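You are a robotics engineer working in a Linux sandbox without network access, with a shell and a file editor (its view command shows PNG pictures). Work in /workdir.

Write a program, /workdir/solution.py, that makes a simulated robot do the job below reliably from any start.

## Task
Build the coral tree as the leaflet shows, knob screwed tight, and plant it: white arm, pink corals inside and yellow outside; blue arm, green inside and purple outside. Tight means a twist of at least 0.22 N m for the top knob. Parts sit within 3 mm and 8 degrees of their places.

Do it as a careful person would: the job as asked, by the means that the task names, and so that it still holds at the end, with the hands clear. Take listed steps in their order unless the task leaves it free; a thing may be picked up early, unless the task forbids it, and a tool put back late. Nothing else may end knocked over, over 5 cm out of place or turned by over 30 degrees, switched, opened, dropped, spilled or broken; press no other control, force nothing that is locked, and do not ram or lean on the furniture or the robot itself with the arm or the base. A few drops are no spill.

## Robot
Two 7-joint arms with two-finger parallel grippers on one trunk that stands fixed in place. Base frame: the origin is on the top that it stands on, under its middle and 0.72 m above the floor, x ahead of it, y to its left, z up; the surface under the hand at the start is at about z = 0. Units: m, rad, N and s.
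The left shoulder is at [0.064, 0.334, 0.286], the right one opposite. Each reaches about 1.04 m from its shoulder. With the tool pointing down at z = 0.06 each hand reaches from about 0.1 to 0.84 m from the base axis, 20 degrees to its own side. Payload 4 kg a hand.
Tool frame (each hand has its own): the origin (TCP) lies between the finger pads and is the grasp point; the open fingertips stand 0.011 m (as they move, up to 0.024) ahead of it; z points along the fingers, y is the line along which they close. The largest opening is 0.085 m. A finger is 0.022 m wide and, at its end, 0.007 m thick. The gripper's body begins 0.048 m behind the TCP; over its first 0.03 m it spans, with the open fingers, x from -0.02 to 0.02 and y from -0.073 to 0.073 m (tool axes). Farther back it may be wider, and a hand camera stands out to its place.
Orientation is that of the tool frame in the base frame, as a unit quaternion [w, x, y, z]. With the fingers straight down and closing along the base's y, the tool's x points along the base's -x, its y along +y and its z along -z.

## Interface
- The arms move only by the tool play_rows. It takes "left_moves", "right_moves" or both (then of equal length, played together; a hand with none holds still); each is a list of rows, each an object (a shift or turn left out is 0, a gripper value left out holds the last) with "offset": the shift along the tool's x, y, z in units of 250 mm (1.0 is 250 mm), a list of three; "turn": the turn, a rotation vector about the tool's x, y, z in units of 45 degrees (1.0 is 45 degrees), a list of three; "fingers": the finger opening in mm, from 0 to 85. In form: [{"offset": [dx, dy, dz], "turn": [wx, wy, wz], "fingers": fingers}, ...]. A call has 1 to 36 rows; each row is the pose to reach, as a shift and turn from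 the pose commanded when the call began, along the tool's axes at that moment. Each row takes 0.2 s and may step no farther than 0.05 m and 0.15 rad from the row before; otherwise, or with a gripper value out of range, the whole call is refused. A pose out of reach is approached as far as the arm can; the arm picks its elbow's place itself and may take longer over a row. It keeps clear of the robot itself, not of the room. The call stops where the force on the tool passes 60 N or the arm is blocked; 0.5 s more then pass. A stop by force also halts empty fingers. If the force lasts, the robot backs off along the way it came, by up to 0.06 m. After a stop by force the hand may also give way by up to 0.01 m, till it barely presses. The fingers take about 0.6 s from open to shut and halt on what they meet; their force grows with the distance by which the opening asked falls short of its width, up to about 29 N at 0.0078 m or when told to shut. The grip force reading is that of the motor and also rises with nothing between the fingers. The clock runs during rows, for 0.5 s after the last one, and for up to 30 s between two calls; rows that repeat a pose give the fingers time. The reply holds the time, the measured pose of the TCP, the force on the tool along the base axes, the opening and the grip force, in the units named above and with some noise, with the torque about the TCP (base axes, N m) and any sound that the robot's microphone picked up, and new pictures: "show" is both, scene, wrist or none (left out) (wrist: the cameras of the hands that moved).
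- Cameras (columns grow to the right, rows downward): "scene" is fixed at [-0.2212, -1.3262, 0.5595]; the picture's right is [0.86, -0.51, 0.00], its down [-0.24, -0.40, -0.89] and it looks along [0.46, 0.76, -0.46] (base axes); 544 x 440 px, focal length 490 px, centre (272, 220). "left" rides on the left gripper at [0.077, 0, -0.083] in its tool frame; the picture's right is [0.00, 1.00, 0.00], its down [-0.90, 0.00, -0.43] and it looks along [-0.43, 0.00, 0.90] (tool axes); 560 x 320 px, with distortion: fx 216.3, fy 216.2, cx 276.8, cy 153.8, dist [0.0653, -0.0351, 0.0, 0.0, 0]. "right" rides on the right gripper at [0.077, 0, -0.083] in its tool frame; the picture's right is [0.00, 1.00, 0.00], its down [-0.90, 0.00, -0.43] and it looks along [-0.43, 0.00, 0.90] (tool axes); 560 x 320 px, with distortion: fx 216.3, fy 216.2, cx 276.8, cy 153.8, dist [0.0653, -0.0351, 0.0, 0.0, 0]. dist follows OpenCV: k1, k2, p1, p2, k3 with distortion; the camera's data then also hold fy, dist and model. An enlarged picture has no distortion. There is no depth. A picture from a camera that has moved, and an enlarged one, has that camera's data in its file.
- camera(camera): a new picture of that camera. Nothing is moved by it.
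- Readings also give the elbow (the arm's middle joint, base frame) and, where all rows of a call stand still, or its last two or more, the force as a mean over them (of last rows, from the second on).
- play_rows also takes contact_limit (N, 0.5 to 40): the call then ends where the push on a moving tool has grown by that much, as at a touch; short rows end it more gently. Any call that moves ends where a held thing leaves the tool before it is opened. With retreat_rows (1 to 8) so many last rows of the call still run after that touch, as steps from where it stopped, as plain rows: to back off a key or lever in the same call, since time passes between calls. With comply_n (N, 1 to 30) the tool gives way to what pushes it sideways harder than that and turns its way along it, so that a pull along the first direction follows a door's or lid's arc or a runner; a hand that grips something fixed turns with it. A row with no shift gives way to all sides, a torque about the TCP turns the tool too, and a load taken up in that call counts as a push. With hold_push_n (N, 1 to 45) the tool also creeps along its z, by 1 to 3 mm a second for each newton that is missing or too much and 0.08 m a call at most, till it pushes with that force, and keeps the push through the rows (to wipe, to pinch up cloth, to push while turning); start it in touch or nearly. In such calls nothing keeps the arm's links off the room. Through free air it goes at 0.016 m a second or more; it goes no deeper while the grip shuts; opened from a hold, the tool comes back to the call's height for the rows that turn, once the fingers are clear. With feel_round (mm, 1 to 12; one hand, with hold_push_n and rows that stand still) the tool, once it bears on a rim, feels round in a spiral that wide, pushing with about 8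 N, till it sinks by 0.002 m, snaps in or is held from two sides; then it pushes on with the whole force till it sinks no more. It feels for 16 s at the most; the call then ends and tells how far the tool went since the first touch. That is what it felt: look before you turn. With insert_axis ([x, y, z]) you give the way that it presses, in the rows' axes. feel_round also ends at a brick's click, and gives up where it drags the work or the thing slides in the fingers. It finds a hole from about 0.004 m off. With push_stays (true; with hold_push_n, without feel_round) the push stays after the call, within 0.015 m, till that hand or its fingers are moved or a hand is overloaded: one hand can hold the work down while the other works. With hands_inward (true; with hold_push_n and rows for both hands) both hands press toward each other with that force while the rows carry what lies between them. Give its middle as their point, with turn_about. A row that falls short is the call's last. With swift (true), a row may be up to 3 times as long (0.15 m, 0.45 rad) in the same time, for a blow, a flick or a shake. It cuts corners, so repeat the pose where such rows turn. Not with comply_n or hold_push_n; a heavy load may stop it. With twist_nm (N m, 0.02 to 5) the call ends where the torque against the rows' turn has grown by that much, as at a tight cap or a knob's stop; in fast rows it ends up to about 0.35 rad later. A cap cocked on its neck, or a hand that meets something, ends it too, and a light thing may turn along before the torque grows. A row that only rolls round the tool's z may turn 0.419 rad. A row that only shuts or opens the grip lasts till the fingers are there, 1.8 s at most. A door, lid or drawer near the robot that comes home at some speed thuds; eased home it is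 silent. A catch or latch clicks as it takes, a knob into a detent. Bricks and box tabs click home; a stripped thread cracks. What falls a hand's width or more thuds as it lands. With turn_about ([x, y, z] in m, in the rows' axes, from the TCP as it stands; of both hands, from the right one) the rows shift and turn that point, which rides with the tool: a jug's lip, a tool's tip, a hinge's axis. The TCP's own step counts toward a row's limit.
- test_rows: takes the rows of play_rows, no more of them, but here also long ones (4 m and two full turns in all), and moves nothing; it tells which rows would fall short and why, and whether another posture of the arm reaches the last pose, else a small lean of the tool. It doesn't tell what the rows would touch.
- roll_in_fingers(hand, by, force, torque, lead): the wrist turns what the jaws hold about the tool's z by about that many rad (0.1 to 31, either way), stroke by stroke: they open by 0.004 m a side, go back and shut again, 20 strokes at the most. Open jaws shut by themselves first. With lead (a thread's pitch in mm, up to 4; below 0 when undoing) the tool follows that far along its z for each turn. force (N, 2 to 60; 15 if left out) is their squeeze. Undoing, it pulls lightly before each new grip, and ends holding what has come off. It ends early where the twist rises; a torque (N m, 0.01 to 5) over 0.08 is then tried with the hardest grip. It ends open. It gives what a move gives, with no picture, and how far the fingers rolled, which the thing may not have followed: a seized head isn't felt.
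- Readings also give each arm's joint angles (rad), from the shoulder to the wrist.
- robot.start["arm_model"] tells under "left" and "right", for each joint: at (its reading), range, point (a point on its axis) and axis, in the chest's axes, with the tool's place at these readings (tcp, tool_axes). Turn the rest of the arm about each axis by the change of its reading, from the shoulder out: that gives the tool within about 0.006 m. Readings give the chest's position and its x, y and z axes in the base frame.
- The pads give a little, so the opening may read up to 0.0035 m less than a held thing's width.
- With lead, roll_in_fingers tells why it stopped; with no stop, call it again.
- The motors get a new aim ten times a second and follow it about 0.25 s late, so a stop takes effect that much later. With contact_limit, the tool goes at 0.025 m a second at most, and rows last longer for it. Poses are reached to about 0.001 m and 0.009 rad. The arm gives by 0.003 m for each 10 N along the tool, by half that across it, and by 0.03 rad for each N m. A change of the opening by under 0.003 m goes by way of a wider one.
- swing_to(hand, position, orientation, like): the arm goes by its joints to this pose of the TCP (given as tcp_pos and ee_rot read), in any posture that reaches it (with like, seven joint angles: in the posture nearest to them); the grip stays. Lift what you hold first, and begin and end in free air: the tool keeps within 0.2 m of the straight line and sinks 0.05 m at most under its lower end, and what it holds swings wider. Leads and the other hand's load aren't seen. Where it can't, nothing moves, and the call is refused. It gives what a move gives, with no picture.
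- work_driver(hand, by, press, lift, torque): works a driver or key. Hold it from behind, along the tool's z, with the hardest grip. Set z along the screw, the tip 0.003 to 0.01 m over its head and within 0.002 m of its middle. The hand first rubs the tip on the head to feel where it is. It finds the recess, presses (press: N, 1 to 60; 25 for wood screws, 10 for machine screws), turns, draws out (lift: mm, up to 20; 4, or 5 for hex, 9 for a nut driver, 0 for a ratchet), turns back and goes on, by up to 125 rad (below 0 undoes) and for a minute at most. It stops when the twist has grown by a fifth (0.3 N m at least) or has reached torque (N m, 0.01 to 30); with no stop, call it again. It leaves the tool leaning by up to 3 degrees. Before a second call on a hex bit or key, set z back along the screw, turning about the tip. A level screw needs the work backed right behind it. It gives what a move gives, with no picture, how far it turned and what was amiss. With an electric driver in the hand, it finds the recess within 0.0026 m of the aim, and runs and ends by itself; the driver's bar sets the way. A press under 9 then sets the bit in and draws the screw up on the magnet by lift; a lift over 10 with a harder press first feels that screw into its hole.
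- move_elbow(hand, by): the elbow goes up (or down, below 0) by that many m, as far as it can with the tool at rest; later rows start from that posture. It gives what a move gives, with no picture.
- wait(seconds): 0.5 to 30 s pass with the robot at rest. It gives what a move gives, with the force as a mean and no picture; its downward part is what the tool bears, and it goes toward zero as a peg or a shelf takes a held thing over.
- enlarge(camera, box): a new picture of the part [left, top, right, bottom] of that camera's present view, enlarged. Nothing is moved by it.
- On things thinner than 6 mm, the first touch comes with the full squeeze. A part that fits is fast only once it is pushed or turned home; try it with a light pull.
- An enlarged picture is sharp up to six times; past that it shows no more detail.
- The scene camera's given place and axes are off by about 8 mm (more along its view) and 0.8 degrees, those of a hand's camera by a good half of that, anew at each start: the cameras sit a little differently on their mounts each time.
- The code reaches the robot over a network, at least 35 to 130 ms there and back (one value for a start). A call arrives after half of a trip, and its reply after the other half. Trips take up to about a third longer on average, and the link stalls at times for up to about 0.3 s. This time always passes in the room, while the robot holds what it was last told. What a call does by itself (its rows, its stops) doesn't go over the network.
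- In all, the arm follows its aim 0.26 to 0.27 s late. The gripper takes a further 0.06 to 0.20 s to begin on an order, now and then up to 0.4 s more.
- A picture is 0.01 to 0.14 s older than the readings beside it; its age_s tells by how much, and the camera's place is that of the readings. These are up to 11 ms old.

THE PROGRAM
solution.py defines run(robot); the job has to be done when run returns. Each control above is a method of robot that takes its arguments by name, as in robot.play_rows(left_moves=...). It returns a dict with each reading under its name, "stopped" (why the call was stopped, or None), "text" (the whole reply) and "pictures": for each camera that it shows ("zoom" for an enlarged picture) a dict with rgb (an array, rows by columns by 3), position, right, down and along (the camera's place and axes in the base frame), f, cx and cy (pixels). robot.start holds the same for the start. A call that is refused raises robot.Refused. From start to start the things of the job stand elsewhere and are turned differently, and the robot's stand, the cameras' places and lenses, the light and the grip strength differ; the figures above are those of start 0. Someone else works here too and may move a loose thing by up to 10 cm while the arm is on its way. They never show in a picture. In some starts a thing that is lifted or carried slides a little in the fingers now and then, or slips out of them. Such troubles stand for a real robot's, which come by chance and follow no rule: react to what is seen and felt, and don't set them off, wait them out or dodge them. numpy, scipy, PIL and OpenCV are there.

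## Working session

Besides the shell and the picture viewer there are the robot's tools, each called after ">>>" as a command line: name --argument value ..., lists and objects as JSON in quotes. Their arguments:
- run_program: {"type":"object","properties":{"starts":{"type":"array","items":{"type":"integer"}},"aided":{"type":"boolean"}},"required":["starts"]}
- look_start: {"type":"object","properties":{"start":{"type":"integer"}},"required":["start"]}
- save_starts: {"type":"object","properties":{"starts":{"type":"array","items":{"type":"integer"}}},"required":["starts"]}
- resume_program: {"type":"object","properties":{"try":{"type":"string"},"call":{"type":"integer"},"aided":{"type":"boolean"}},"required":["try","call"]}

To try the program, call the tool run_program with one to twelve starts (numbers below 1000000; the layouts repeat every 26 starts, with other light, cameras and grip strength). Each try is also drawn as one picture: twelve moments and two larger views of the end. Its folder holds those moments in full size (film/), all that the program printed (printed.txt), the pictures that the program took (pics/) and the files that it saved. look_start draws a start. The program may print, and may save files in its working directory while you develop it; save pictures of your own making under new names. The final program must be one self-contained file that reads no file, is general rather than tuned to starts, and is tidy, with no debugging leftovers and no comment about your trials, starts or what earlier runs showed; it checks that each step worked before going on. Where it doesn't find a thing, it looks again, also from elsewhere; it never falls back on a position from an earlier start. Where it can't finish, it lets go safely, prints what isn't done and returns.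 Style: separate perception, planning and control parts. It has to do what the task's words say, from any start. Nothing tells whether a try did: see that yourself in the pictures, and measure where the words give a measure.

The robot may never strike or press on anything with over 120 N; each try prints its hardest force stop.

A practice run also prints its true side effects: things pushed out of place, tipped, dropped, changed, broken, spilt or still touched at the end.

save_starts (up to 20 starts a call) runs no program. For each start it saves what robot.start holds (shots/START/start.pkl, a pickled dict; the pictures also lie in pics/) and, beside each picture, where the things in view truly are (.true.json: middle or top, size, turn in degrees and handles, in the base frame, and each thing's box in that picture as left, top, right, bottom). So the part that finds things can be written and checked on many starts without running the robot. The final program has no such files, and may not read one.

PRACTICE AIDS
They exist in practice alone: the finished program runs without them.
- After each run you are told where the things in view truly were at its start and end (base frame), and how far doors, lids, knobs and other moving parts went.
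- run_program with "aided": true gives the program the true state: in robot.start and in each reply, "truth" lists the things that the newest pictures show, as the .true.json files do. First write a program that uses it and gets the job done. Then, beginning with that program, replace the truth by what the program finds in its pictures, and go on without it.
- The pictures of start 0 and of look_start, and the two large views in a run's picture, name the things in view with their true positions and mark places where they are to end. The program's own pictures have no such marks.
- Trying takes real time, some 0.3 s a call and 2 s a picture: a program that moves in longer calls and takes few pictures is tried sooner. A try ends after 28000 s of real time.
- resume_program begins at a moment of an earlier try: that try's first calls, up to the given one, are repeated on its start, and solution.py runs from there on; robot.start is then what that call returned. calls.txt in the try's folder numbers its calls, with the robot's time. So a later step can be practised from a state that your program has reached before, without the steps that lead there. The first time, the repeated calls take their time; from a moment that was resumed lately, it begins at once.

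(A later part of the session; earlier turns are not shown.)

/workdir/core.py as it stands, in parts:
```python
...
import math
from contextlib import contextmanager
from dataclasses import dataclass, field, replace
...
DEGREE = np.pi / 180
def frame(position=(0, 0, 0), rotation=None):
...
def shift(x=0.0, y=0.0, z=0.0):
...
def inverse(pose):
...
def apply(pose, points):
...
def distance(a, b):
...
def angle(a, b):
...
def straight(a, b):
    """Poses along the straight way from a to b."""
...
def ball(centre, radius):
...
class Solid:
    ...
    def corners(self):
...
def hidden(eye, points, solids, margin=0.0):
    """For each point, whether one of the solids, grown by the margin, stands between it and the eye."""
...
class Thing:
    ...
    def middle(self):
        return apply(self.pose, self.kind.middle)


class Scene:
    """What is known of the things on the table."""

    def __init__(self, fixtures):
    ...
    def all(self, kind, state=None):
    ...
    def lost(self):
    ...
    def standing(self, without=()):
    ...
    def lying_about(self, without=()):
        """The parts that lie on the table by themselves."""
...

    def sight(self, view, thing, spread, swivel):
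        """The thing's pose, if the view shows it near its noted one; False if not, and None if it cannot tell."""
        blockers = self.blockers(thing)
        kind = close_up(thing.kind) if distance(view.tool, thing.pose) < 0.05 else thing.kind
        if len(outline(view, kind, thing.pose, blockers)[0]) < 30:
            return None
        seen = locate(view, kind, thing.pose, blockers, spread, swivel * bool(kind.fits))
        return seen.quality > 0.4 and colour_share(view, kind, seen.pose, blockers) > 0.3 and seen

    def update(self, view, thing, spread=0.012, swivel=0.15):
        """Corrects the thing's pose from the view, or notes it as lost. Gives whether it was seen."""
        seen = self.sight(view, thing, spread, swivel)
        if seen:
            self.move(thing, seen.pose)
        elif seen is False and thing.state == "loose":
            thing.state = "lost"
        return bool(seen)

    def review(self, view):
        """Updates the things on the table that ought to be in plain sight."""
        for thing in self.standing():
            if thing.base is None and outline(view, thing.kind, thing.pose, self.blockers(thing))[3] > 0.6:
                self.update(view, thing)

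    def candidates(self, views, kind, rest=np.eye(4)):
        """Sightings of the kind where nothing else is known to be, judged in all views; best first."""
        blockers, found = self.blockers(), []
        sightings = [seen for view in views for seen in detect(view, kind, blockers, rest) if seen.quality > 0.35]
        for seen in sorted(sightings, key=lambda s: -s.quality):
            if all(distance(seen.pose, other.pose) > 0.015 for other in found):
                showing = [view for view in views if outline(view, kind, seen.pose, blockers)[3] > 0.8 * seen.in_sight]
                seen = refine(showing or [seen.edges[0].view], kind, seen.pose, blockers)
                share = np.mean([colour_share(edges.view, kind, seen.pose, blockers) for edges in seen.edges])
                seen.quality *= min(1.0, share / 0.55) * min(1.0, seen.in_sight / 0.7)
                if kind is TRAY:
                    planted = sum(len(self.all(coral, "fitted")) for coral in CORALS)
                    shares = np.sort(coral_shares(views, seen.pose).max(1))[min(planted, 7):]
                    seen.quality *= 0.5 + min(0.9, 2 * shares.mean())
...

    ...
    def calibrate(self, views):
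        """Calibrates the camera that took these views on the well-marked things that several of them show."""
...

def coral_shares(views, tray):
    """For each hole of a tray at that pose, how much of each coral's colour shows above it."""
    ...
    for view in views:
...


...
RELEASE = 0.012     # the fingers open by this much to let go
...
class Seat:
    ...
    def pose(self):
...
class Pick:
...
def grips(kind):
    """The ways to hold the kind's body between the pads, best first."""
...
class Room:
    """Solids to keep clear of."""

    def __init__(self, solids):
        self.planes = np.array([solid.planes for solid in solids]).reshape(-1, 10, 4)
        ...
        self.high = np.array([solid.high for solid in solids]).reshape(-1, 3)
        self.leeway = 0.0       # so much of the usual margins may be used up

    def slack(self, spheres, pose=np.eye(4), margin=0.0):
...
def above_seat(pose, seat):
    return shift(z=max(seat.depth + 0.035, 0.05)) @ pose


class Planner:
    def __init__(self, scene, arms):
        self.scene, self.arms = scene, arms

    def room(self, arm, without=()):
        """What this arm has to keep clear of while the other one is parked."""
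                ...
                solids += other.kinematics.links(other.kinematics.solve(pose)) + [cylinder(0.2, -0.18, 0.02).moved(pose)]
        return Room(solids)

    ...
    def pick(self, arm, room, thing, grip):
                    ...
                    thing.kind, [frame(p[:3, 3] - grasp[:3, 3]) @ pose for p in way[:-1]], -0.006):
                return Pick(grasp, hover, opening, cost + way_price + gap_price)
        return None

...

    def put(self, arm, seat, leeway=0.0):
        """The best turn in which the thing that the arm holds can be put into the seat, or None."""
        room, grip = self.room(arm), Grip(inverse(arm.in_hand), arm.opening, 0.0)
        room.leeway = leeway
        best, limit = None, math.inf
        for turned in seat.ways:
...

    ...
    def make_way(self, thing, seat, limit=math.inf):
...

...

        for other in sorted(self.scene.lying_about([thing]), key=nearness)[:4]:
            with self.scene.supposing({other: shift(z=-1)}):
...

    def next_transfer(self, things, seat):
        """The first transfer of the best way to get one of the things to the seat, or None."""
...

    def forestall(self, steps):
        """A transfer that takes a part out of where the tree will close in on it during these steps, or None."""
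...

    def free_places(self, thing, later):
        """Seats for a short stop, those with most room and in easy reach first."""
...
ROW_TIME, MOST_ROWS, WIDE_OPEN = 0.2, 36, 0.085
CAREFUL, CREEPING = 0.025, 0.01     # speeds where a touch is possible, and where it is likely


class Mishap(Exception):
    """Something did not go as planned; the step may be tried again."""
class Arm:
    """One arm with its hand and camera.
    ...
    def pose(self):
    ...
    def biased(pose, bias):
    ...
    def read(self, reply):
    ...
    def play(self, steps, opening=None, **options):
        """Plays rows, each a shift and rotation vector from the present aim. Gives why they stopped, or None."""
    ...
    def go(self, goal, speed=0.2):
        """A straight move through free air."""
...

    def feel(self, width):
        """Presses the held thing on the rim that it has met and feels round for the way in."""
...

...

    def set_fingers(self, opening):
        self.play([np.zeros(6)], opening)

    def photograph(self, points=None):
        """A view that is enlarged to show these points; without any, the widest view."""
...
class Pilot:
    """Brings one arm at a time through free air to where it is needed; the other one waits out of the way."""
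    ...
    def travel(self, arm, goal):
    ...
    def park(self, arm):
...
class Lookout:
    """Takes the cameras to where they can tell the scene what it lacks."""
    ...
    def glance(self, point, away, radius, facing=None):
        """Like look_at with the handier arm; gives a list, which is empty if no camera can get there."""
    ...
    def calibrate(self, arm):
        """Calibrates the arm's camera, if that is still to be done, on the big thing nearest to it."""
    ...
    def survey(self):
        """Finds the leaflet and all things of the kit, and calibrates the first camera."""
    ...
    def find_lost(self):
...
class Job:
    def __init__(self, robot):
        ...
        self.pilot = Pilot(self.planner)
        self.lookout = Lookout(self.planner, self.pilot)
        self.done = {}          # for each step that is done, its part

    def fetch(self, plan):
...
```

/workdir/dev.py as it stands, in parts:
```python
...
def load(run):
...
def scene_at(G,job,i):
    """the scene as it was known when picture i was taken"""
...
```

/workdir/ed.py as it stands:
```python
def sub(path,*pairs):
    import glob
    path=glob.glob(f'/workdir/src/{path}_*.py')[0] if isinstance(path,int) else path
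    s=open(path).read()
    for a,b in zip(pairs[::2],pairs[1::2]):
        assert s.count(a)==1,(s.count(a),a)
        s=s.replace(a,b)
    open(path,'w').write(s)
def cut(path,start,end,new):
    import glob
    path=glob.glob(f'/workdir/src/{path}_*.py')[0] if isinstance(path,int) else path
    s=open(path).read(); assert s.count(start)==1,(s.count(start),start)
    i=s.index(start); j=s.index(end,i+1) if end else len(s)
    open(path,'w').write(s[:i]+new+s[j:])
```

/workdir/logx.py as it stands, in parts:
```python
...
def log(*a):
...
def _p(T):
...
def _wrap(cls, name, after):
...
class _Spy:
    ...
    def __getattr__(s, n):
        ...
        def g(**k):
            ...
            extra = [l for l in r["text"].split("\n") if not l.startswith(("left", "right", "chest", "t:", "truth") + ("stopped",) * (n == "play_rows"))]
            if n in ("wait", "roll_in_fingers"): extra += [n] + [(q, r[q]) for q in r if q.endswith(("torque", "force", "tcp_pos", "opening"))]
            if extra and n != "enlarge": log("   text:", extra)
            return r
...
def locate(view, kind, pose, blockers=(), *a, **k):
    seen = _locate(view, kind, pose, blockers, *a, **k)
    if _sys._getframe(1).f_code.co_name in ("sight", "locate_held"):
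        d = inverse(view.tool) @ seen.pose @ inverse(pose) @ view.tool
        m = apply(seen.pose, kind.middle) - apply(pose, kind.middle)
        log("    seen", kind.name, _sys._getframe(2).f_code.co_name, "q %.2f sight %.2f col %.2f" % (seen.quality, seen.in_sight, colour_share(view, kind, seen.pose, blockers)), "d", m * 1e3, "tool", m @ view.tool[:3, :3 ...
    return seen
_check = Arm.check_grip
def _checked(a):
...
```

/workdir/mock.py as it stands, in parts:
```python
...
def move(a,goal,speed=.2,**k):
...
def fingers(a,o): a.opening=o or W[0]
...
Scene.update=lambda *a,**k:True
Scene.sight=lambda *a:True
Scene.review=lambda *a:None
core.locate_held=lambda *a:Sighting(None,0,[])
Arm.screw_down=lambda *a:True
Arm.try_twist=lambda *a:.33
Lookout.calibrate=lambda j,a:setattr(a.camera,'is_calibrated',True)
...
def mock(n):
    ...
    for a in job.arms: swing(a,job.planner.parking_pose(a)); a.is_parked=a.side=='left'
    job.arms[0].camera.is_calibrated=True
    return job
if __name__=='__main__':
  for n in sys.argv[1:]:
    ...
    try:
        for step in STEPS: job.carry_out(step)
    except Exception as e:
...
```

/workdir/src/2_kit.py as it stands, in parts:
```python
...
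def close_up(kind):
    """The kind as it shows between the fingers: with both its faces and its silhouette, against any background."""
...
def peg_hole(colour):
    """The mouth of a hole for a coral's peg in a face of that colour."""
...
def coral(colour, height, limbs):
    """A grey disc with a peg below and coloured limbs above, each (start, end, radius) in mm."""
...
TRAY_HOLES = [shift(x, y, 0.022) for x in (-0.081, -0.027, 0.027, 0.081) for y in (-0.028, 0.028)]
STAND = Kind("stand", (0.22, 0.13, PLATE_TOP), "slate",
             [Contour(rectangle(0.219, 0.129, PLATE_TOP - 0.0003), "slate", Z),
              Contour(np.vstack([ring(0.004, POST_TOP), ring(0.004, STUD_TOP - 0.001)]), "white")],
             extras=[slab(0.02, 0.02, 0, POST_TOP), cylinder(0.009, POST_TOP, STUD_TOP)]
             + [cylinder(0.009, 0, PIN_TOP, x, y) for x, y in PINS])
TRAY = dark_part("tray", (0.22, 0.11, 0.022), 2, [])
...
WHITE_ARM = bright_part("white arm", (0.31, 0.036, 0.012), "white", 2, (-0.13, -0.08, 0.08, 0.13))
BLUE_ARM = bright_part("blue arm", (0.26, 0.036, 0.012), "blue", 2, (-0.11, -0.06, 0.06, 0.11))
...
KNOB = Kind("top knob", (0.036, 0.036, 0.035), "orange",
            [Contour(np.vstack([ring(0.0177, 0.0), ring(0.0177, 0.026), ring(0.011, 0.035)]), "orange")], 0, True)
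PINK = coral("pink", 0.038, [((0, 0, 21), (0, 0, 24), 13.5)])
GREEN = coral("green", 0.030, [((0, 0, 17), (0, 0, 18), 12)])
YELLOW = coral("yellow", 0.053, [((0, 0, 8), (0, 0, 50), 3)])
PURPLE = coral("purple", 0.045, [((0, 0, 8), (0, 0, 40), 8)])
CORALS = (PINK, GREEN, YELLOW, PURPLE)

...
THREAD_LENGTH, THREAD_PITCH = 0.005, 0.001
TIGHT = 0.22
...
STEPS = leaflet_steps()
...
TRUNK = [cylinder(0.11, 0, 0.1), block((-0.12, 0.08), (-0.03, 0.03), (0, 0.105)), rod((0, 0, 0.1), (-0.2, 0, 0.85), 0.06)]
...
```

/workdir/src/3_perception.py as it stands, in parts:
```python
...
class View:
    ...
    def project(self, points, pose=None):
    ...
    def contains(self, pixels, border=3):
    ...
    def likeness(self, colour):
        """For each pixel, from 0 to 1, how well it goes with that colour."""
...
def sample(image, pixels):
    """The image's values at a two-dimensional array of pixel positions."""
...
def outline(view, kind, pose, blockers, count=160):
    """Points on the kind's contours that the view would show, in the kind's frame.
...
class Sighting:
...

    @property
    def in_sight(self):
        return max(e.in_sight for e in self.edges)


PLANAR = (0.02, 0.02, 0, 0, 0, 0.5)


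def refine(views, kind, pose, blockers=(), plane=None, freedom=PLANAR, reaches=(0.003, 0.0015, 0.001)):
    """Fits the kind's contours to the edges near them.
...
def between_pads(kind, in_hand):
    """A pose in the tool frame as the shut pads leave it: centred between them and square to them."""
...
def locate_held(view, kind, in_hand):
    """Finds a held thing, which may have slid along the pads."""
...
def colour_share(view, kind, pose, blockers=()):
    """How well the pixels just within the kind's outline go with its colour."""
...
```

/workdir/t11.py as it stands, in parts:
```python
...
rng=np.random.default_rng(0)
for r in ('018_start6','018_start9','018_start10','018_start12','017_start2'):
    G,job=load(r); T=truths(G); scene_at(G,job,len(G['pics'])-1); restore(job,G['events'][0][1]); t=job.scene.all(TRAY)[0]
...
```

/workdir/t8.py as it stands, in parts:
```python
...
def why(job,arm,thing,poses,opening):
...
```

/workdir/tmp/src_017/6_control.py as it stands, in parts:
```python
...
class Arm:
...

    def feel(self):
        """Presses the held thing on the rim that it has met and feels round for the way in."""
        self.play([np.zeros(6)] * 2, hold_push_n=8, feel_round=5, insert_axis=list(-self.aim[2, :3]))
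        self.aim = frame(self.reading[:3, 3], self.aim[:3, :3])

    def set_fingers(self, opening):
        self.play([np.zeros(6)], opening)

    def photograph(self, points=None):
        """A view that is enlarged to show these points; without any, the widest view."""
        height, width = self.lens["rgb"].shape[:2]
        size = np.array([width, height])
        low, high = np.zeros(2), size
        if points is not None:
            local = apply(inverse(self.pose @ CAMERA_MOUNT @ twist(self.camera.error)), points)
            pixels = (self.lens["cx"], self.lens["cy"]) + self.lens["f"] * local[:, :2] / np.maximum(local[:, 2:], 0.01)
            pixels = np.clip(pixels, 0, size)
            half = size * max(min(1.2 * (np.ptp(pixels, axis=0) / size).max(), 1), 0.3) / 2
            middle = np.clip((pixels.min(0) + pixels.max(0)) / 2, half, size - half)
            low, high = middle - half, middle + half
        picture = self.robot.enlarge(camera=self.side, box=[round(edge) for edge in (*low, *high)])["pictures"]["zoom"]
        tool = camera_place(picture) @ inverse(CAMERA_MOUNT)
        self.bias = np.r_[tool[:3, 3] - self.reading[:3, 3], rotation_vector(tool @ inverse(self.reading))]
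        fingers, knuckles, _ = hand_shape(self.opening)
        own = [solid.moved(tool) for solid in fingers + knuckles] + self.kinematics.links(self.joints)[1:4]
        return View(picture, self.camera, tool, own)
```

```bash
cd /workdir; python - <<'E'
from ed import *
cut(4,'    def sight(self','    def candidates(','''    def lose(self, thing):
        thing.state, thing.base = "lost", None

    def sight(self, view, thing, spread, swivel):
        """The best fit of the thing near its noted pose, rated by edges and colour."""
        blockers = self.blockers(thing)
        seen = locate(view, thing.kind, thing.pose, blockers, spread, swivel * bool(thing.kind.fits))
        seen.quality *= min(1.0, colour_share(view, thing.kind, seen.pose, blockers) / 0.55)
        return seen

    def update(self, view, thing, least=0.6, spread=0.012, swivel=0.15):
        """Corrects the thing's pose if it shows clearly. Gives whether it shows at all."""
        seen = self.sight(view, thing, spread, swivel)
        if seen.quality > least:
            self.move(thing, seen.pose)
        return seen.quality > 0.42 and distance(seen.pose, thing.pose) < 0.003

    def update_by_hole(self, view, base, place):
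        """Shifts the base to where the view shows its hole for a peg. Gives whether the hole shows."""
        seen = locate(view, peg_hole(base.kind.colour), base.pose @ place, self.blockers(base), 0.01, 0.0)
        is_clear = seen.quality > 0.75 and seen.in_sight > 0.7
        if is_clear:
            root = base.base or base
            self.move(root, frame((seen.pose - base.pose @ place)[:3, 3]) @ root.pose)
        return is_clear

    def is_at_hand(self, view, thing):
        """Whether the thing lies between the open fingers."""
        return locate(view, close_up(thing.kind), thing.pose, self.blockers(thing), 0.003, 0.0).quality > 0.33

    def lacks(self, view, coral):
        """Whether the coral's place is in sight and its colour does not show there."""
        shares, weights = crown_shares([view], [coral.pose], self.blockers(coral))
        return weights[0] > 0.01 and shares[0, CORALS.index(coral.kind)] < 0.05

    def review(self, view):
        """Updates the things that a view from above ought to show plainly, and notes those that are gone."""
        for thing in self.standing():
            sight = view.eye - thing.middle
            if not thing.stands or sight[2] < 0.85 * np.linalg.norm(sight):
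                continue
            if thing.kind.peg:
                if self.lacks(view, thing):
                    self.lose(thing)
            elif outline(view, thing.kind, thing.pose, self.blockers(thing))[3] < (0.3 if thing.kind is STAND else 0.5):
                continue
            elif thing.base and thing.kind in ARMS:
                self.move(thing, refine([view], thing.kind, thing.pose, self.blockers(thing), None, TURNING,
                                        (0.007, 0.003, 0.0015)).pose)
            elif not thing.base and not self.update(view, thing):
                self.lose(thing)

''')
cut(4,'def coral_shares(',None,'''def crown_shares(views, poses, blockers=()):
    """For corals at these poses: how much of each coral's colour shows at their crowns, and how well they are seen."""
    points = np.array([apply(pose, ball((0, 0, 0.022), 0.008)) for pose in poses])
    total, weights = np.zeros((len(points), len(CORALS))), np.full(len(points), 1e-6)
    for view in views:
        pixels, sights = view.project(points), view.eye - points.mean(1)
        weight = (sights[:, 2] / np.linalg.norm(sights, axis=1)) ** 6 * view.contains(pixels).all(1)
        weight *= ~hidden(view.eye, points.mean(1), view.hand_solids + list(blockers), 0.003)
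        total += np.transpose([sample(view.likeness(kind.colour), pixels).mean(1) * weight for kind in CORALS])
        weights += weight
    return total / weights[:, None], weights


def coral_shares(views, tray):
    """For each hole of a tray at that pose, how much of each coral's colour shows above it."""
    return crown_shares(views, tray @ TRAY_HOLES)[0]
''')
sub(4,'''    def lose(self, thing):
        thing.state, thing.base = "lost", None

''','','''                    self.lose(thing)
            elif outline''','''                    thing.lose()
            elif outline''','self.lose(thing)','thing.lose()',
'''        return apply(self.pose, self.kind.middle)

''','''        return apply(self.pose, self.kind.middle)

    def lose(self):
        self.state, self.base = "lost", None

''')
sub(3,'PLANAR = (0.02, 0.02, 0, 0, 0, 0.5)','PLANAR, TURNING = (0.02, 0.02, 0, 0, 0, 0.5), (0, 0, 0, 0, 0, 0.05)')
sub(2,'CORALS = (PINK, GREEN, YELLOW, PURPLE)','ARMS, CORALS = (WHITE_ARM, BLUE_ARM), (PINK, GREEN, YELLOW, PURPLE)')
sub(5,'max(seat.depth + 0.035, 0.05)','max(seat.depth + 0.035, 0.06)',
'''        self.scene, self.arms = scene, arms
''','''        self.scene, self.arms = scene, arms
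        self.failed = []        # transfers that went wrong; grips like theirs are shunned
''',
'''                return Pick(grasp, hover, opening, cost + way_price + gap_price)''',
'''                cost += sum(max(0, 1.5 - 2.5 * angle(grasp, plan.pick.grasp)) for plan in self.failed
                            if plan.thing is thing and distance(grasp, plan.pick.grasp) < 0.02)
                return Pick(grasp, hover, opening, cost + way_price + gap_price)''',
'''    def forestall(self''','''    def open_steps(self):
        """The steps that are still to be done, in their order."""
        return [step for step in STEPS if all(distance(thing.pose, self.seat(step).pose) > 0.02
                                              for thing in self.scene.all(step.kind, "fitted"))]

    def plan(self, step):
        """The next transfer toward getting this step done, or None."""
        early = step.kind is WHITE_ARM and self.forestall([each for each in self.open_steps() if each.base is STAND])
        return early or self.next_transfer(self.scene.all(step.kind, "loose"), self.seat(step))

    def forestall(self''')
sub(6,'''            thing.state = "lost"
''','''            thing.lose()
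''')
cut(6,'    def feel(self','    def set_fingers','''    def feel(self):
        """Presses the load on the rim that it has met and feels round for the way in."""
        self.play([np.zeros(6)] * 2, hold_push_n=8, feel_round=4, insert_axis=list(-self.aim[2, :3]))
        self.aim = frame(self.reading[:3, 3], self.aim[:3, :3])

    def insert(self, goal, depth):
        """Lowers the load to the goal, through an opening `depth` above it. Gives whether it is in."""
        def gap():
            return self.pose[2, 3] - goal[2, 3]

        home = min(0.6 * depth or SLIDE, SLIDE)
        for _ in range(3):
            for height, speed in ((depth + SLIDE, CAREFUL), (depth - 0.026, CREEPING), (SLIDE, CAREFUL), (0.0003, CREEPING)):
                if 0 < height < gap() and self.move(shift(z=height) @ goal, speed, contact_limit=8):
                    break
            before = gap()
            if not home < before < depth + SLIDE:
                break
            self.feel()
            goal = frame((*self.pose[:2, 3], goal[2, 3]), goal[:3, :3])
            if not home < gap() < before - 0.002:
                break
        return gap() < home

    def rise(self, by):
        """Goes straight up, gently at first."""
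        start = self.biased(self.aim, self.bias)
        self.move(shift(z=0.02) @ start, 0.05)
        self.move(shift(z=max(by, 0.02)) @ start, 0.15)

    def put_down(self):
        """Lowers the load on to whatever is under it and lets go."""
        thing = self.load
        self.move(shift(z=-min(solid.low[2] for solid in thing.solids)) @ self.pose, CAREFUL, contact_limit=3)
        self.load = None
        thing.lose()
        self.set_fingers(self.opening + RELEASE)
        self.rise(0.08)

    def screw_tight(self, torque):
        """Turns what is between the fingers down its thread. Gives whether it then withstands that torque."""
        rolled = 0.0
        for _ in range(8):
            reply = self.robot.roll_in_fingers(hand=self.side, by=31, lead=1000 * THREAD_PITCH, torque=torque)
            stopped = self.read(reply)
            self.aim, rolled = self.reading, rolled + reply["fingers rolled"]
            if stopped and (self.withstands(torque) or self.withstands(torque)):
                return rolled > 2 * np.pi * 0.6 * THREAD_LENGTH / THREAD_PITCH
        return False

    def withstands(self, torque):
        """Grips hard, turns a little and lets go. Gives whether the twist grew by that torque."""
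        opening = self.opening
        self.set_fingers(0.0)
        stopped = self.play([np.r_[0, 0, 0, 0, 0, 0.003 * k] for k in range(1, 25)], twist_nm=torque)
        self.set_fingers(opening)
        return "torque" in (stopped or "")

''')
sub(6,'''and where it is likely
''','''and where it is likely
SLIDE = 0.012                       # a load may have slid down by this much in the fingers
''')
cut(7,'    def review(self',None,'''    def review(self, thing):
        """Looks from above whether the thing and those round it are where they should be."""
        root = thing.base.base or thing.base if thing.base else thing
        away = 0.3 + root.kind.corners[:, 2].max() / 2
        for view in self.glance(root.middle, away, 0.17) or self.glance(root.middle, 0.48, 0.17):
            self.scene.review(view)


class Job:
    def __init__(self, robot):
        self.arms = [Arm(robot, side) for side in ("right", "left")]
        self.scene = Scene(TRUNK + [arm.kinematics.column for arm in self.arms])
        self.planner = Planner(self.scene, self.arms)
        self.pilot = Pilot(self.planner)
        self.lookout = Lookout(self.planner, self.pilot)

    def fetch(self, plan):
        """Takes the thing and lifts it."""
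        arm, thing, grip, scene = plan.arm, plan.thing, plan.grip, self.scene
        self.lookout.calibrate(arm)
        arm.set_fingers(plan.pick.opening)
        self.pilot.travel(arm, plan.pick.hover)
        view = arm.photograph()
        is_there = not scene.lacks(view, thing) if thing.kind.peg else scene.update(view, thing)
        pick = is_there and self.planner.pick(arm, self.planner.room(arm, [thing]), thing, grip)
        if not pick:
            raise Mishap(f"the {thing.kind.name} is not where it was")
        if pick.opening != plan.pick.opening:
            arm.set_fingers(pick.opening)
        arm.go(pick.hover)
        try:
            if arm.move(pick.grasp, CAREFUL, contact_limit=5):
                raise Mishap(f"the hand met something on its way to the {thing.kind.name}")
            if not (thing.kind.peg or scene.is_at_hand(arm.photograph(), thing)):
                raise Mishap(f"the {thing.kind.name} is not between the fingers")
            arm.set_fingers(0.0)
            if abs(arm.opening - grip.width) > 0.0035:
                raise Mishap(f"the fingers did not close on the {thing.kind.name}")
        except Mishap:
            arm.set_fingers(pick.opening)
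            arm.move(pick.hover, 0.1)
            raise
        arm.load, arm.in_hand = thing, between_pads(thing.kind, inverse(arm.pose) @ thing.pose)
        thing.state, thing.base = "held", None
        arm.go(shift(z=0.02) @ pick.grasp, 0.05)
        arm.go(pick.hover)

    def check_aim(self, arm, seat):
        """Looks from above the seat at the load and the seat. Gives whether the seat is where it should be."""
        kind, view = arm.load.kind, arm.photograph()
        if kind in ARMS:
            seen = locate_held(view, kind, arm.in_hand)
            if seen.quality < 0.4:
                raise Mishap(f"the {kind.name} has shifted in the fingers")
            arm.in_hand = inverse(view.tool) @ seen.pose
        if kind.peg:
            return self.scene.update_by_hole(view, seat.base, seat.place)
        return seat.base is None or self.scene.update(view, seat.base, 0.78, 0.008, 0.0)

    def deliver(self, arm, seat, turned):
        """Brings the arm's load into the seat and lets go of it there."""
        thing = arm.load

        def goal():
            return seat.pose @ turned @ inverse(arm.in_hand)

        for is_last in (seat.base is None, True):
            self.pilot.travel(arm, above_seat(goal(), seat))
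            was_seen = self.check_aim(arm, seat)
            arm.go(above_seat(goal(), seat))
            if arm.insert(goal(), seat.depth):
                break
            arm.rise(above_seat(goal(), seat)[2, 3] - arm.pose[2, 3])
            if not is_last:
                self.lookout.review(seat.base)
            if is_last or not seat.base.stands:
                raise Mishap(f"the {thing.kind.name} does not go into its place")
        went_smoothly = was_seen and distance(arm.pose, goal()) < 0.003
        thing.pose, thing.base, arm.load = seat.pose @ turned, seat.base, None
        thing.state = "loose" if seat.base is None or seat.base.kind is TRAY else "fitted"
        opening = arm.opening + RELEASE
        if thing.kind is KNOB and seat.base:
            self.is_tight = arm.screw_tight(1.5 * TIGHT)
        arm.set_fingers(opening)
        arm.rise(max(seat.depth + 0.035, 0.08))
        if seat.base and not went_smoothly:
            self.lookout.review(seat.base)
            if not seat.base.stands:
                thing.lose()

    def set_aside(self, arm):
        """Puts the arm's load down, at a free place if that can be done."""
        for leeway, seat in itertools.product((0.0, 0.003), self.planner.free_places(arm.load, {})):
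            turned = self.planner.put(arm, seat, leeway)
            if turned is not None:
                with suppress(Mishap):
                    self.deliver(arm, seat, turned)
                break
        if arm.load:
            with suppress(Mishap):
                arm.put_down()

    def carry_out(self, step):
        """Does one step of the leaflet."""
        for _ in range(12):
            self.lookout.find_lost()
            plan = self.planner.plan(step)
            if not plan:
                raise Mishap(f"no hand can bring the {step.kind.name} to its place")
            try:
                self.fetch(plan)
                self.deliver(plan.arm, plan.seat, plan.turned)
            except Mishap as mishap:
                print(f"Trying again, as {mishap}.")
                self.planner.failed.append(plan)
                if plan.arm.load:
                    self.set_aside(plan.arm)
                if plan.thing.stands:
                    self.lookout.review(plan.thing)
            if step not in self.planner.open_steps():
                return
        raise Mishap(f"the {step.kind.name} did not reach its place in many attempts")

    def build(self):
        self.lookout.survey()
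        stand, tray = self.scene.all(STAND) + self.scene.all(TRAY)
        for _ in range(3):
            for step in self.planner.open_steps():
                self.carry_out(step)
                if step.kind is KNOB:
                    self.lookout.review(stand)
                    self.lookout.review(tray)
            self.lookout.review(stand)
            if not self.planner.open_steps():
                break

    def finish(self):
        """Takes the hands clear and tells what is left undone."""
        for arm in self.arms:
            with suppress(Mishap):
                self.pilot.park(arm)
        left = [step.kind.name for step in self.planner.open_steps()] + ["tightening the knob"] * (not self.is_tight)
        print("Not done: " + ", ".join(left) + "." if left else "The coral tree is built, tight and planted.")


def run(robot):
    job = Job(robot)
    try:
        job.build()
    except (Mishap, robot.Refused) as reason:
        print(f"Giving up, as {reason}.")
    job.finish()
''')
sub(7,'''        self.lookout = Lookout(self.planner, self.pilot)
''','''        self.lookout = Lookout(self.planner, self.pilot)
        self.is_tight = False
''')
sub(1,'import contextmanager','import contextmanager, suppress')
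sub('logx.py','in ("sight", "locate_held")','in ("sight", "locate_held", "update_by_hole", "is_at_hand")','_sys._getframe(2).f_code.co_name','_sys._getframe(1).f_code.co_name',
'''            if n in ("wait", "roll_in_fingers"): extra += [n] + [(q, r[q]) for q in r if q.endswith(("torque", "force", "tcp_pos", "opening"))]
''','','_check = Arm','''_wrap(Scene, "lacks", lambda s, r, a, k, t: log("    lacks", a[1].kind.name, r, crown_shares([a[0]], [a[1].pose], s.blockers(a[1]))))
_wrap(Thing, "lose", lambda s, *a: log("LOST", s.kind.name))
_wrap(Scene, "review", lambda s, *a: log("    reviewed", [(t.kind.name, _p(t.pose)[:-9]) for t in s.things if t.kind in ARMS + (STAND, TRAY)]))
_wrap(Job, "deliver", lambda *a: None)
_wrap(Job, "fetch", lambda *a: None)
_wrap(Job, "build", lambda *a: None)
_check = Arm''')
sub('mock.py','Scene.sight=lambda *a:True\n','Scene.lacks=lambda *a:False\nScene.is_at_hand=lambda *a:True\nJob.check_aim=lambda *a:True\n','Arm.screw_down=lambda *a:True\nArm.try_twist=lambda *a:.33','Arm.screw_tight=lambda *a:True',
"        for step in STEPS: job.carry_out(step)","        job.lookout.survey=lambda:None; job.build(); [job.pilot.park(a) for a in job.arms]; assert not job.planner.open_steps()")
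E
python build.py logx.py; python mock.py 3 8 | cut -c1-1100; cat > t12.py <<'E'
# offline checks of lacks / review on logged pictures
from dev import *
for r in ('018_start6','018_start9','018_start10','018_start12'):
    G,job=load(r); out=[]
    for i,p in enumerate(G['pics']):
        if 'glance/look_at' in p['tag'] and ('build' in p['tag'] or 'review' in p['tag']):
            v=scene_at(G,job,i); s=job.scene; b={t:t.pose for t in s.things}; s.review(v)
            out.append('%d lost%s %s'%(i,[t.kind.name for t in s.lost()],['%s %.1f %.1f'%(t.kind.name[:3],distance(b[t],t.pose)*1e3,angle(b[t],t.pose)/DEGREE) for t in s.things if t.kind in ARMS+(STAND,TRAY)]))
            sh=[(crown_shares([v],[t.pose],s.blockers(t)),t) for t in s.things if t.kind.peg]
            out.append(str(['%.2f/%.1f'%(a[0][CORALS.index(t.kind)],w[0]) for (a,w),t in sh if w[0]>.01]))
    print(r,*out,sep='\n  ')
E
python t12.py
```

```text
unused: lean
018_start6
  48 lost[] ['sta 0.0 0.0', 'blu 0.0 0.0', 'whi 0.0 0.0', 'tra 0.0 0.0']
  ['1.00/0.4', '0.98/0.6']
  69 lost[] ['sta 0.0 0.0', 'blu 0.0 0.0', 'whi 0.0 0.0', 'tra 0.0 0.0']
  ['1.00/0.8', '0.93/0.4', '0.52/0.7', '1.00/0.3', '0.99/0.5']
  93 lost[] ['sta 7.6 0.7', 'blu 7.6 0.7', 'whi 7.6 0.7', 'tra 0.0 0.0']
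  ['0.99/0.9', '0.48/0.9', '1.00/0.6', '0.99/0.4']
  113 lost[] ['sta 6.6 1.0', 'blu 6.6 1.0', 'whi 6.6 1.0', 'tra 0.0 0.0']
  ['0.41/1.0', '0.77/0.1', '0.60/0.2', '0.67/0.2', '1.00/0.8']
018_start9
  44 lost[] ['sta 1.1 0.3', 'blu 1.1 0.3', 'whi 1.1 0.3', 'tra 0.0 0.0']
  []
  53 lost[] ['sta 0.0 0.0', 'blu 0.0 0.0', 'whi 0.0 0.0', 'tra 0.0 0.0']
  []
  95 lost[] ['sta 0.6 0.0', 'blu 0.6 0.0', 'whi 0.6 0.0', 'tra 0.0 0.0']
  ['0.76/0.2', '0.94/0.8', '0.73/0.1', '0.37/1.0']
018_start10
  52 lost[] ['sta 0.0 0.0', 'blu 0.0 0.0', 'whi 0.0 0.0', 'tra 0.0 0.0']
  ['1.00/0.3', '1.00/0.6']
  85 lost[] ['sta 0.4 0.2', 'blu 0.4 0.2', 'whi 0.4 0.2', 'tra 0.0 0.0']
  ['1.00/0.8', '0.86/0.1', '0.40/1.0', '1.00/0.2']
018_start12
  40 lost[] ['sta 1.1 0.3', 'blu 0.0 0.0', 'whi 0.0 0.0', 'tra 0.0 0.0']
  []
  57 lost[] ['sta 1.1 0.1', 'blu 0.0 0.0', 'whi 0.0 0.0', 'tra 0.0 0.0']
  []
  97 lost[] ['sta 0.0 0.0', 'blu 0.0 0.0', 'whi 0.0 0.0', 'tra 0.0 0.0']
  []
  130 lost[] ['sta 0.0 0.0', 'blu 0.0 0.0', 'whi 0.0 0.0', 'tra 0.0 0.0']
  ['0.49/0.6', '1.00/0.3']Traceback (most recent call last):
  File "/workdir/mock.py", line 39, in <module>
    job.lookout.survey=lambda:None; job.build(); [job.pilot.park(a) for a in job.arms]; assert not job.planner.open_steps()
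                                    ~~~~~~~~~^^
  File "/workdir/core.py", line 1916, in build
    self.lookout.review(stand)
    ~~~~~~~~~~~~~~~~~~~^^^^^^^
  File "/workdir/core.py", line 1789, in review
    for view in self.glance(root.middle, away, 0.17) or self.glance(root.middle, 0.48, 0.17):
                ~~~~~~~~~~~^^^^^^^^^^^^^^^^^^^^^^^^^
  File "/workdir/core.py", line 1715, in glance
    return [self.look_at(arm, point, away, radius, facing)]
            ~~~~~~~~~~~~^^^^^^^^^^^^^^^^^^^^^^^^^^^^^^^^^^
  File "/workdir/core.py", line 1705, in look_at
    arm.photograph().balance()
    ^^^^^^^^^^^^^^^^^^^^^^^^
AttributeError: 'NoneType' object has no attribute 'balance'

During handling of the above exception, another exception occurred:

Traceback (most recent call last):
  File "/workdir/mock.py", line 41, in <module>
    import traceback; OUT.append('FAIL %s %r %s'%(step.kind.name,e,[f.name for f in traceback.extract_tb(e.__traceback__)]))
                                                  ^^^^
NameError: name 'step' is not defined. Did you mean: 'Step'?
```

```bash
cd /workdir; python - <<'E'
from ed import *
sub(7,'''        root = thing.base.base or thing.base if thing.base else thing
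        away = 0.3 + root.kind.corners[:, 2].max() / 2
        for view in self.glance(root.middle, away, 0.17) or self.glance(root.middle, 0.48, 0.17):
''','''        top = np.r_[thing.root.middle[:2], max(solid.high[2] for solid in thing.root.solids)]
        for view in self.glance(top, 0.25, 0.13) or self.glance(top, 0.45, 0.16):
''')
sub(4,'''            root = base.base or base
            self.move(root, frame((seen.pose - base.pose @ place)[:3, 3]) @ root.pose)''','''            self.move(base.root, frame((seen.pose - base.pose @ place)[:3, 3]) @ base.root.pose)''',
'''    @property
    def solids(self):''','''    @property
    def root(self):
        """The lowest thing of the stack that it belongs to."""
        return self.base.root if self.base else self

    @property
    def solids(self):''')
sub('mock.py',"'FAIL %s %r %s'%(step.kind.name,e,","'FAIL %r %s'%(e,","    job.arms[0].camera.is_calibrated=True\n","    job.arms[0].camera.is_calibrated=True\n    for a in job.arms: a.camera.gains=1\n")
E
python build.py logx.py; (python mock.py 3 | cut -c1-200) & python mock.py 8 | cut -c1-1400; wait
```

```text
unused: lean
3 cpu 11 sim 525 bal:l t-12 o-0 g11 c2.9 | bal:r t-22 o0 g11 c2.0 | lon:r t-48 o8 g11 c1.9 | whi:r t-22 o50 g11 c1.4 | lon:l t48 o0 g11 c3.4 | blu:r t-12 o33 g11 c2.0 | sho:r t-12 o-0 g11 c0.9 | num:r
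8 cpu 117 sim 546 bal:l t-12 o-0 g11 c2.9 | bal:r t-0 o0 g11 c2.5 | lon*RELAY:r t12 o2 g11 c2.9 | lon:r t-48 o8 g11 c2.0 | sho*RELAY:r t-12 o-0 g11 c2.0 | top*RELAY:r t-0 o-0 g11 c0.9 | whi:r t-22 o50 g11 c1.5 | lon*RELAY:r t-30 o4 g11 c3.5 | lon:r t-48 o-8 g11 c2.4 | blu:r t-12 o33 g11 c1.1 | sho:r t22 o-0 g11 c1.1 | num:r t-0 o-0 g11 c0.3 | top:r t-0 o0 g11 c0.3 | pin:r t-12 o2 g11 c1.9 | pin:l t-12 o2 g11 c2.7 | yel:l t-0 o0 g11 c0.7 | yel:r t12 o-1 g11 c2.1 | gre:r t12 o-2 g11 c1.1 | FAIL Mishap('no hand can bring the green coral to its place') ['<module>', 'build', 'carry_out']
```

```bash
cd /workdir; cat t8.py topview.py; ls runs/011_start8/film | head -20
```

```text
from mock import *
def why(job,arm,thing,poses,opening):
    room=job.planner.room(arm,[thing]); k=arm.kinematics
    r=reach_cost(k,poses)
    if r==math.inf:
        q=[k.solve(p) for p in poses]; return 'reach'+str(next((x for x in q if k.strain(x)==math.inf),'flip'))
    return 'r%.1f slack %s links %s'%(r,[round(1e3*float(min(room.slack(s,p) for p in poses))) for s in hand_spheres(round(opening*1e3))],room.links_pass(k,k.solve(poses[-1])))
if __name__=='__main__':
    job=mock(0); job.carry_out(STEPS[0]); t=job.scene.all(WEIGHT,'loose')[0]
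    for a in job.arms:
        for g in grips(WEIGHT):
            T=t.pose@g.tool; w=why(job,a,t,straight(shift(z=.08)@T,T),g.width+.008)
            if not w.startswith('reach'): print(a.side,P(T),round(math.degrees(math.asin(g.tool[2,0]))),w)
    job=mock(8); job.carry_out(STEPS[0]); job.carry_out(STEPS[1]); t=job.scene.all(LONG_COLLAR,'loose')[0]
    for a in job.arms:
        for g in grips(LONG_COLLAR):
            T=job.scene.all(STAND)[0].pose@STEPS[2].seat@g.tool; w=why(job,a,t,straight(shift(z=.2)@T,T),g.width+.012)
            if abs(g.tool[2,0])>.7: print(a.side,P(T)[-22:],round(math.degrees(math.asin(g.tool[2,0]))),w)
from dev import *
def top(job,extra=(),s=900):
    st=job.scene.all(STAND)[0].middle; im=np.full((int(.85*s),int(1.2*s),3),255,np.uint8)
    def px(p): return np.c_[(st[1]+.62-p[:,1])*s,(.72-p[:,0])*s].astype(np.int32)
    def poly(sol,col,fill=False):
        c=sol.corners(); h=cv2.convexHull(px(c))
        cv2.fillConvexPoly(im,h,col) if fill else cv2.polylines(im,[h],True,col,1)
    for x in job.scene.leaflet[:1]+job.scene.unknown[::2]: poly(x,(220,220,220),True)
    for x in job.scene.fixtures: poly(x,(150,150,150),True)
    C=dict(slate=(100,120,150),dark=(0,0,0),white=(170,170,170),blue=(0,0,255),yellow=(220,200,0),orange=(255,120,0),pink=(255,100,150),green=(0,180,0),purple=(120,0,200))
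    for t in job.scene.standing():
        for x in t.solids: poly(x,C[t.kind.colour])
    for x in extra: poly(x,(255,0,0))
    return im
00_0s.png
01_10s.png
02_10s.png
03_23s.png
04_23s.png
05_31s.png
06_31s.png
07_40s.png
08_40s.png
09_52s.png
10_52s.png
11_52s.png
```

View /workdir/runs/011_start8/film.png

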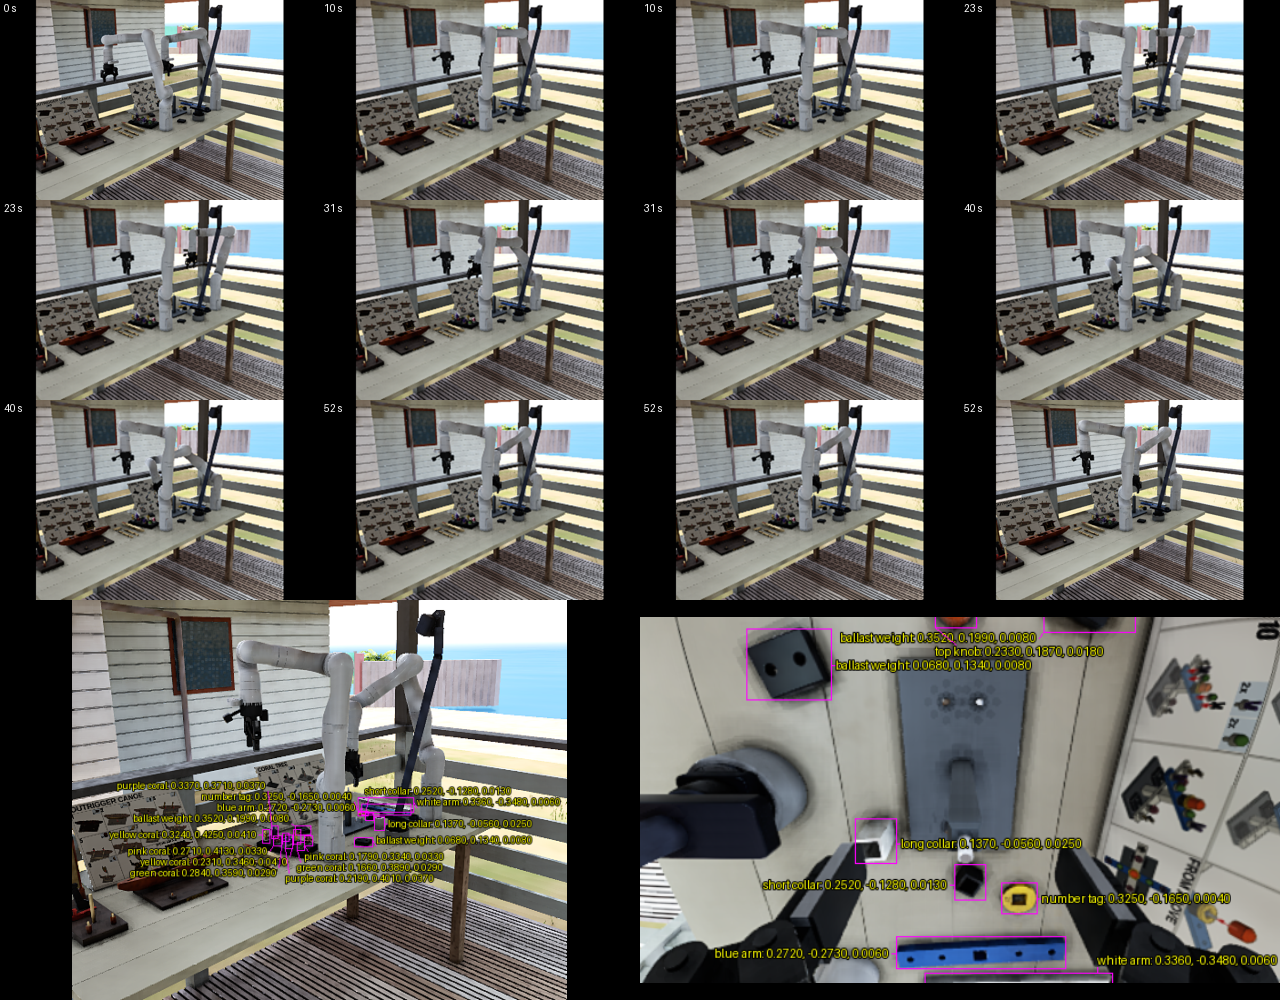

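```bash
cd /workdir; cat > t13.py <<'E'
from t8 import *
job=mock(8); s=job.scene
g0=min(s.all(GREEN),key=lambda t:t.middle[0]); s.things=[t for t in s.things if t is g0 or t.kind in (PURPLE,TRAY,STAND)]
print(P(g0.pose),[P(x.pose) for x in s.unknown[2:3]])
for a in job.arms:
    R=[]
    for g in grips(GREEN):
        T=g0.pose@g.tool; w=why(job,a,g0,straight(shift(z=.08)@T,T),g.width+.008)
        if not w.startswith('reach'): R.append((min(eval(w[w.index('['):w.index(']')+1])[1:]),a.side,P(T)[-22:-10],round(math.degrees(math.asin(g.tool[2,0]))),w))
    for r in sorted(R,reverse=True)[:7]: print(r)
E
python t13.py
```

```text
[166.6 389.5  22. ] yaw 12.6 lean 0.0 ['[300.  643.4 114.8] yaw 90.0 lean 28.0']
(-4, 'right', '] yaw 147.6 ', 12, 'r0.2 slack [2, -4, -3] links True')
(-4, 'right', '] yaw -32.4 ', -12, 'r0.2 slack [2, -4, -3] links True')
(-7, 'right', '] yaw 117.6 ', 70, 'r0.0 slack [2, -7, 1] links True')
(-8, 'right', '] yaw 147.6 ', 22, 'r0.0 slack [2, -8, 3] links True')
(-8, 'right', '] yaw -32.4 ', -22, 'r0.0 slack [2, -8, 5] links True')
(-10, 'right', '] yaw 117.6 ', 62, 'r0.0 slack [2, -10, -1] links True')
(-11, 'right', '] yaw 117.6 ', 48, 'r0.0 slack [2, -11, -8] links True')
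(0, 'left', '9] yaw 12.6 ', -30, 'r0.3 slack [2, 0, 11] links True')
(-3, 'left', '9] yaw 27.6 ', -30, 'r0.2 slack [2, -3, 11] links True')
(-3, 'left', '9] yaw -2.4 ', -30, 'r0.4 slack [2, -3, 8] links True')
(-4, 'left', '] yaw -17.4 ', -30, 'r0.6 slack [2, -4, 11] links True')
(-4, 'left', '9] yaw 42.6 ', -30, 'r0.3 slack [2, -4, 11] links True')
(-4, 'left', '3] yaw 12.6 ', -38, 'r0.0 slack [2, -4, 5] links True')
(-8, 'left', '] yaw -17.4 ', -38, 'r0.1 slack [2, -8, 3] links True')
```

```bash
cd /workdir; python - <<'E'
from ed import *
sub(5,'''        for other in sorted(self.scene.lying_about([thing]), key=nearness)[:4]:''',
'''        parts = [other for other in self.scene.standing([thing]) if other.state == "loose" and other.kind not in (STAND, TRAY)]
        for other in sorted(parts, key=nearness)[:4]:''',
'''    """Solids to keep clear of."""

    def __init__(self, solids):''','''    """Solids to keep clear of. As much as `leeway` of the usual margins may be used up."""

    def __init__(self, solids, leeway):''',
'''        self.leeway = 0.0       # so much of the usual margins may be used up
''','''        self.leeway = leeway
''','''        return Room(solids)''','''        return Room(solids, self.leeway)''',
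'''grips like theirs are shunned
''','''grips like theirs are shunned
        self.leeway = 0.0       # raised for a transfer that cannot be made with the usual margins
''','''    def put(self, arm, seat, leeway=0.0):''','''    def put(self, arm, seat):''','''        room.leeway = leeway
''','',
'''        early = step.kind is WHITE_ARM and self.forestall([each for each in self.open_steps() if each.base is STAND])
        return early or self.next_transfer(self.scene.all(step.kind, "loose"), self.seat(step))
''','''        for self.leeway in (0.0, 0.003):
            plan = step.kind is WHITE_ARM and self.forestall([each for each in self.open_steps() if each.base is STAND])
            plan = plan or self.next_transfer(self.scene.all(step.kind, "loose"), self.seat(step))
            if plan:
                return plan
        return None
''')
sub(7,'''        for leeway, seat in itertools.product((0.0, 0.003), self.planner.free_places(arm.load, {})):
            turned = self.planner.put(arm, seat, leeway)''','''        for seat in self.planner.free_places(arm.load, {}):
            turned = self.planner.put(arm, seat)''')
E
python build.py logx.py; python mock.py 8 | cut -c1-20,500-1400
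```

```text
unused: lean
8 cpu 131 sim 673 baLAY:r t-22 o2 g11 c3.4 | gre:r t30 o3 g11 c1.6 | pur:r t-12 o-2 g11 c0.6 | pur:r t12 o-1 g11 c0.7
```

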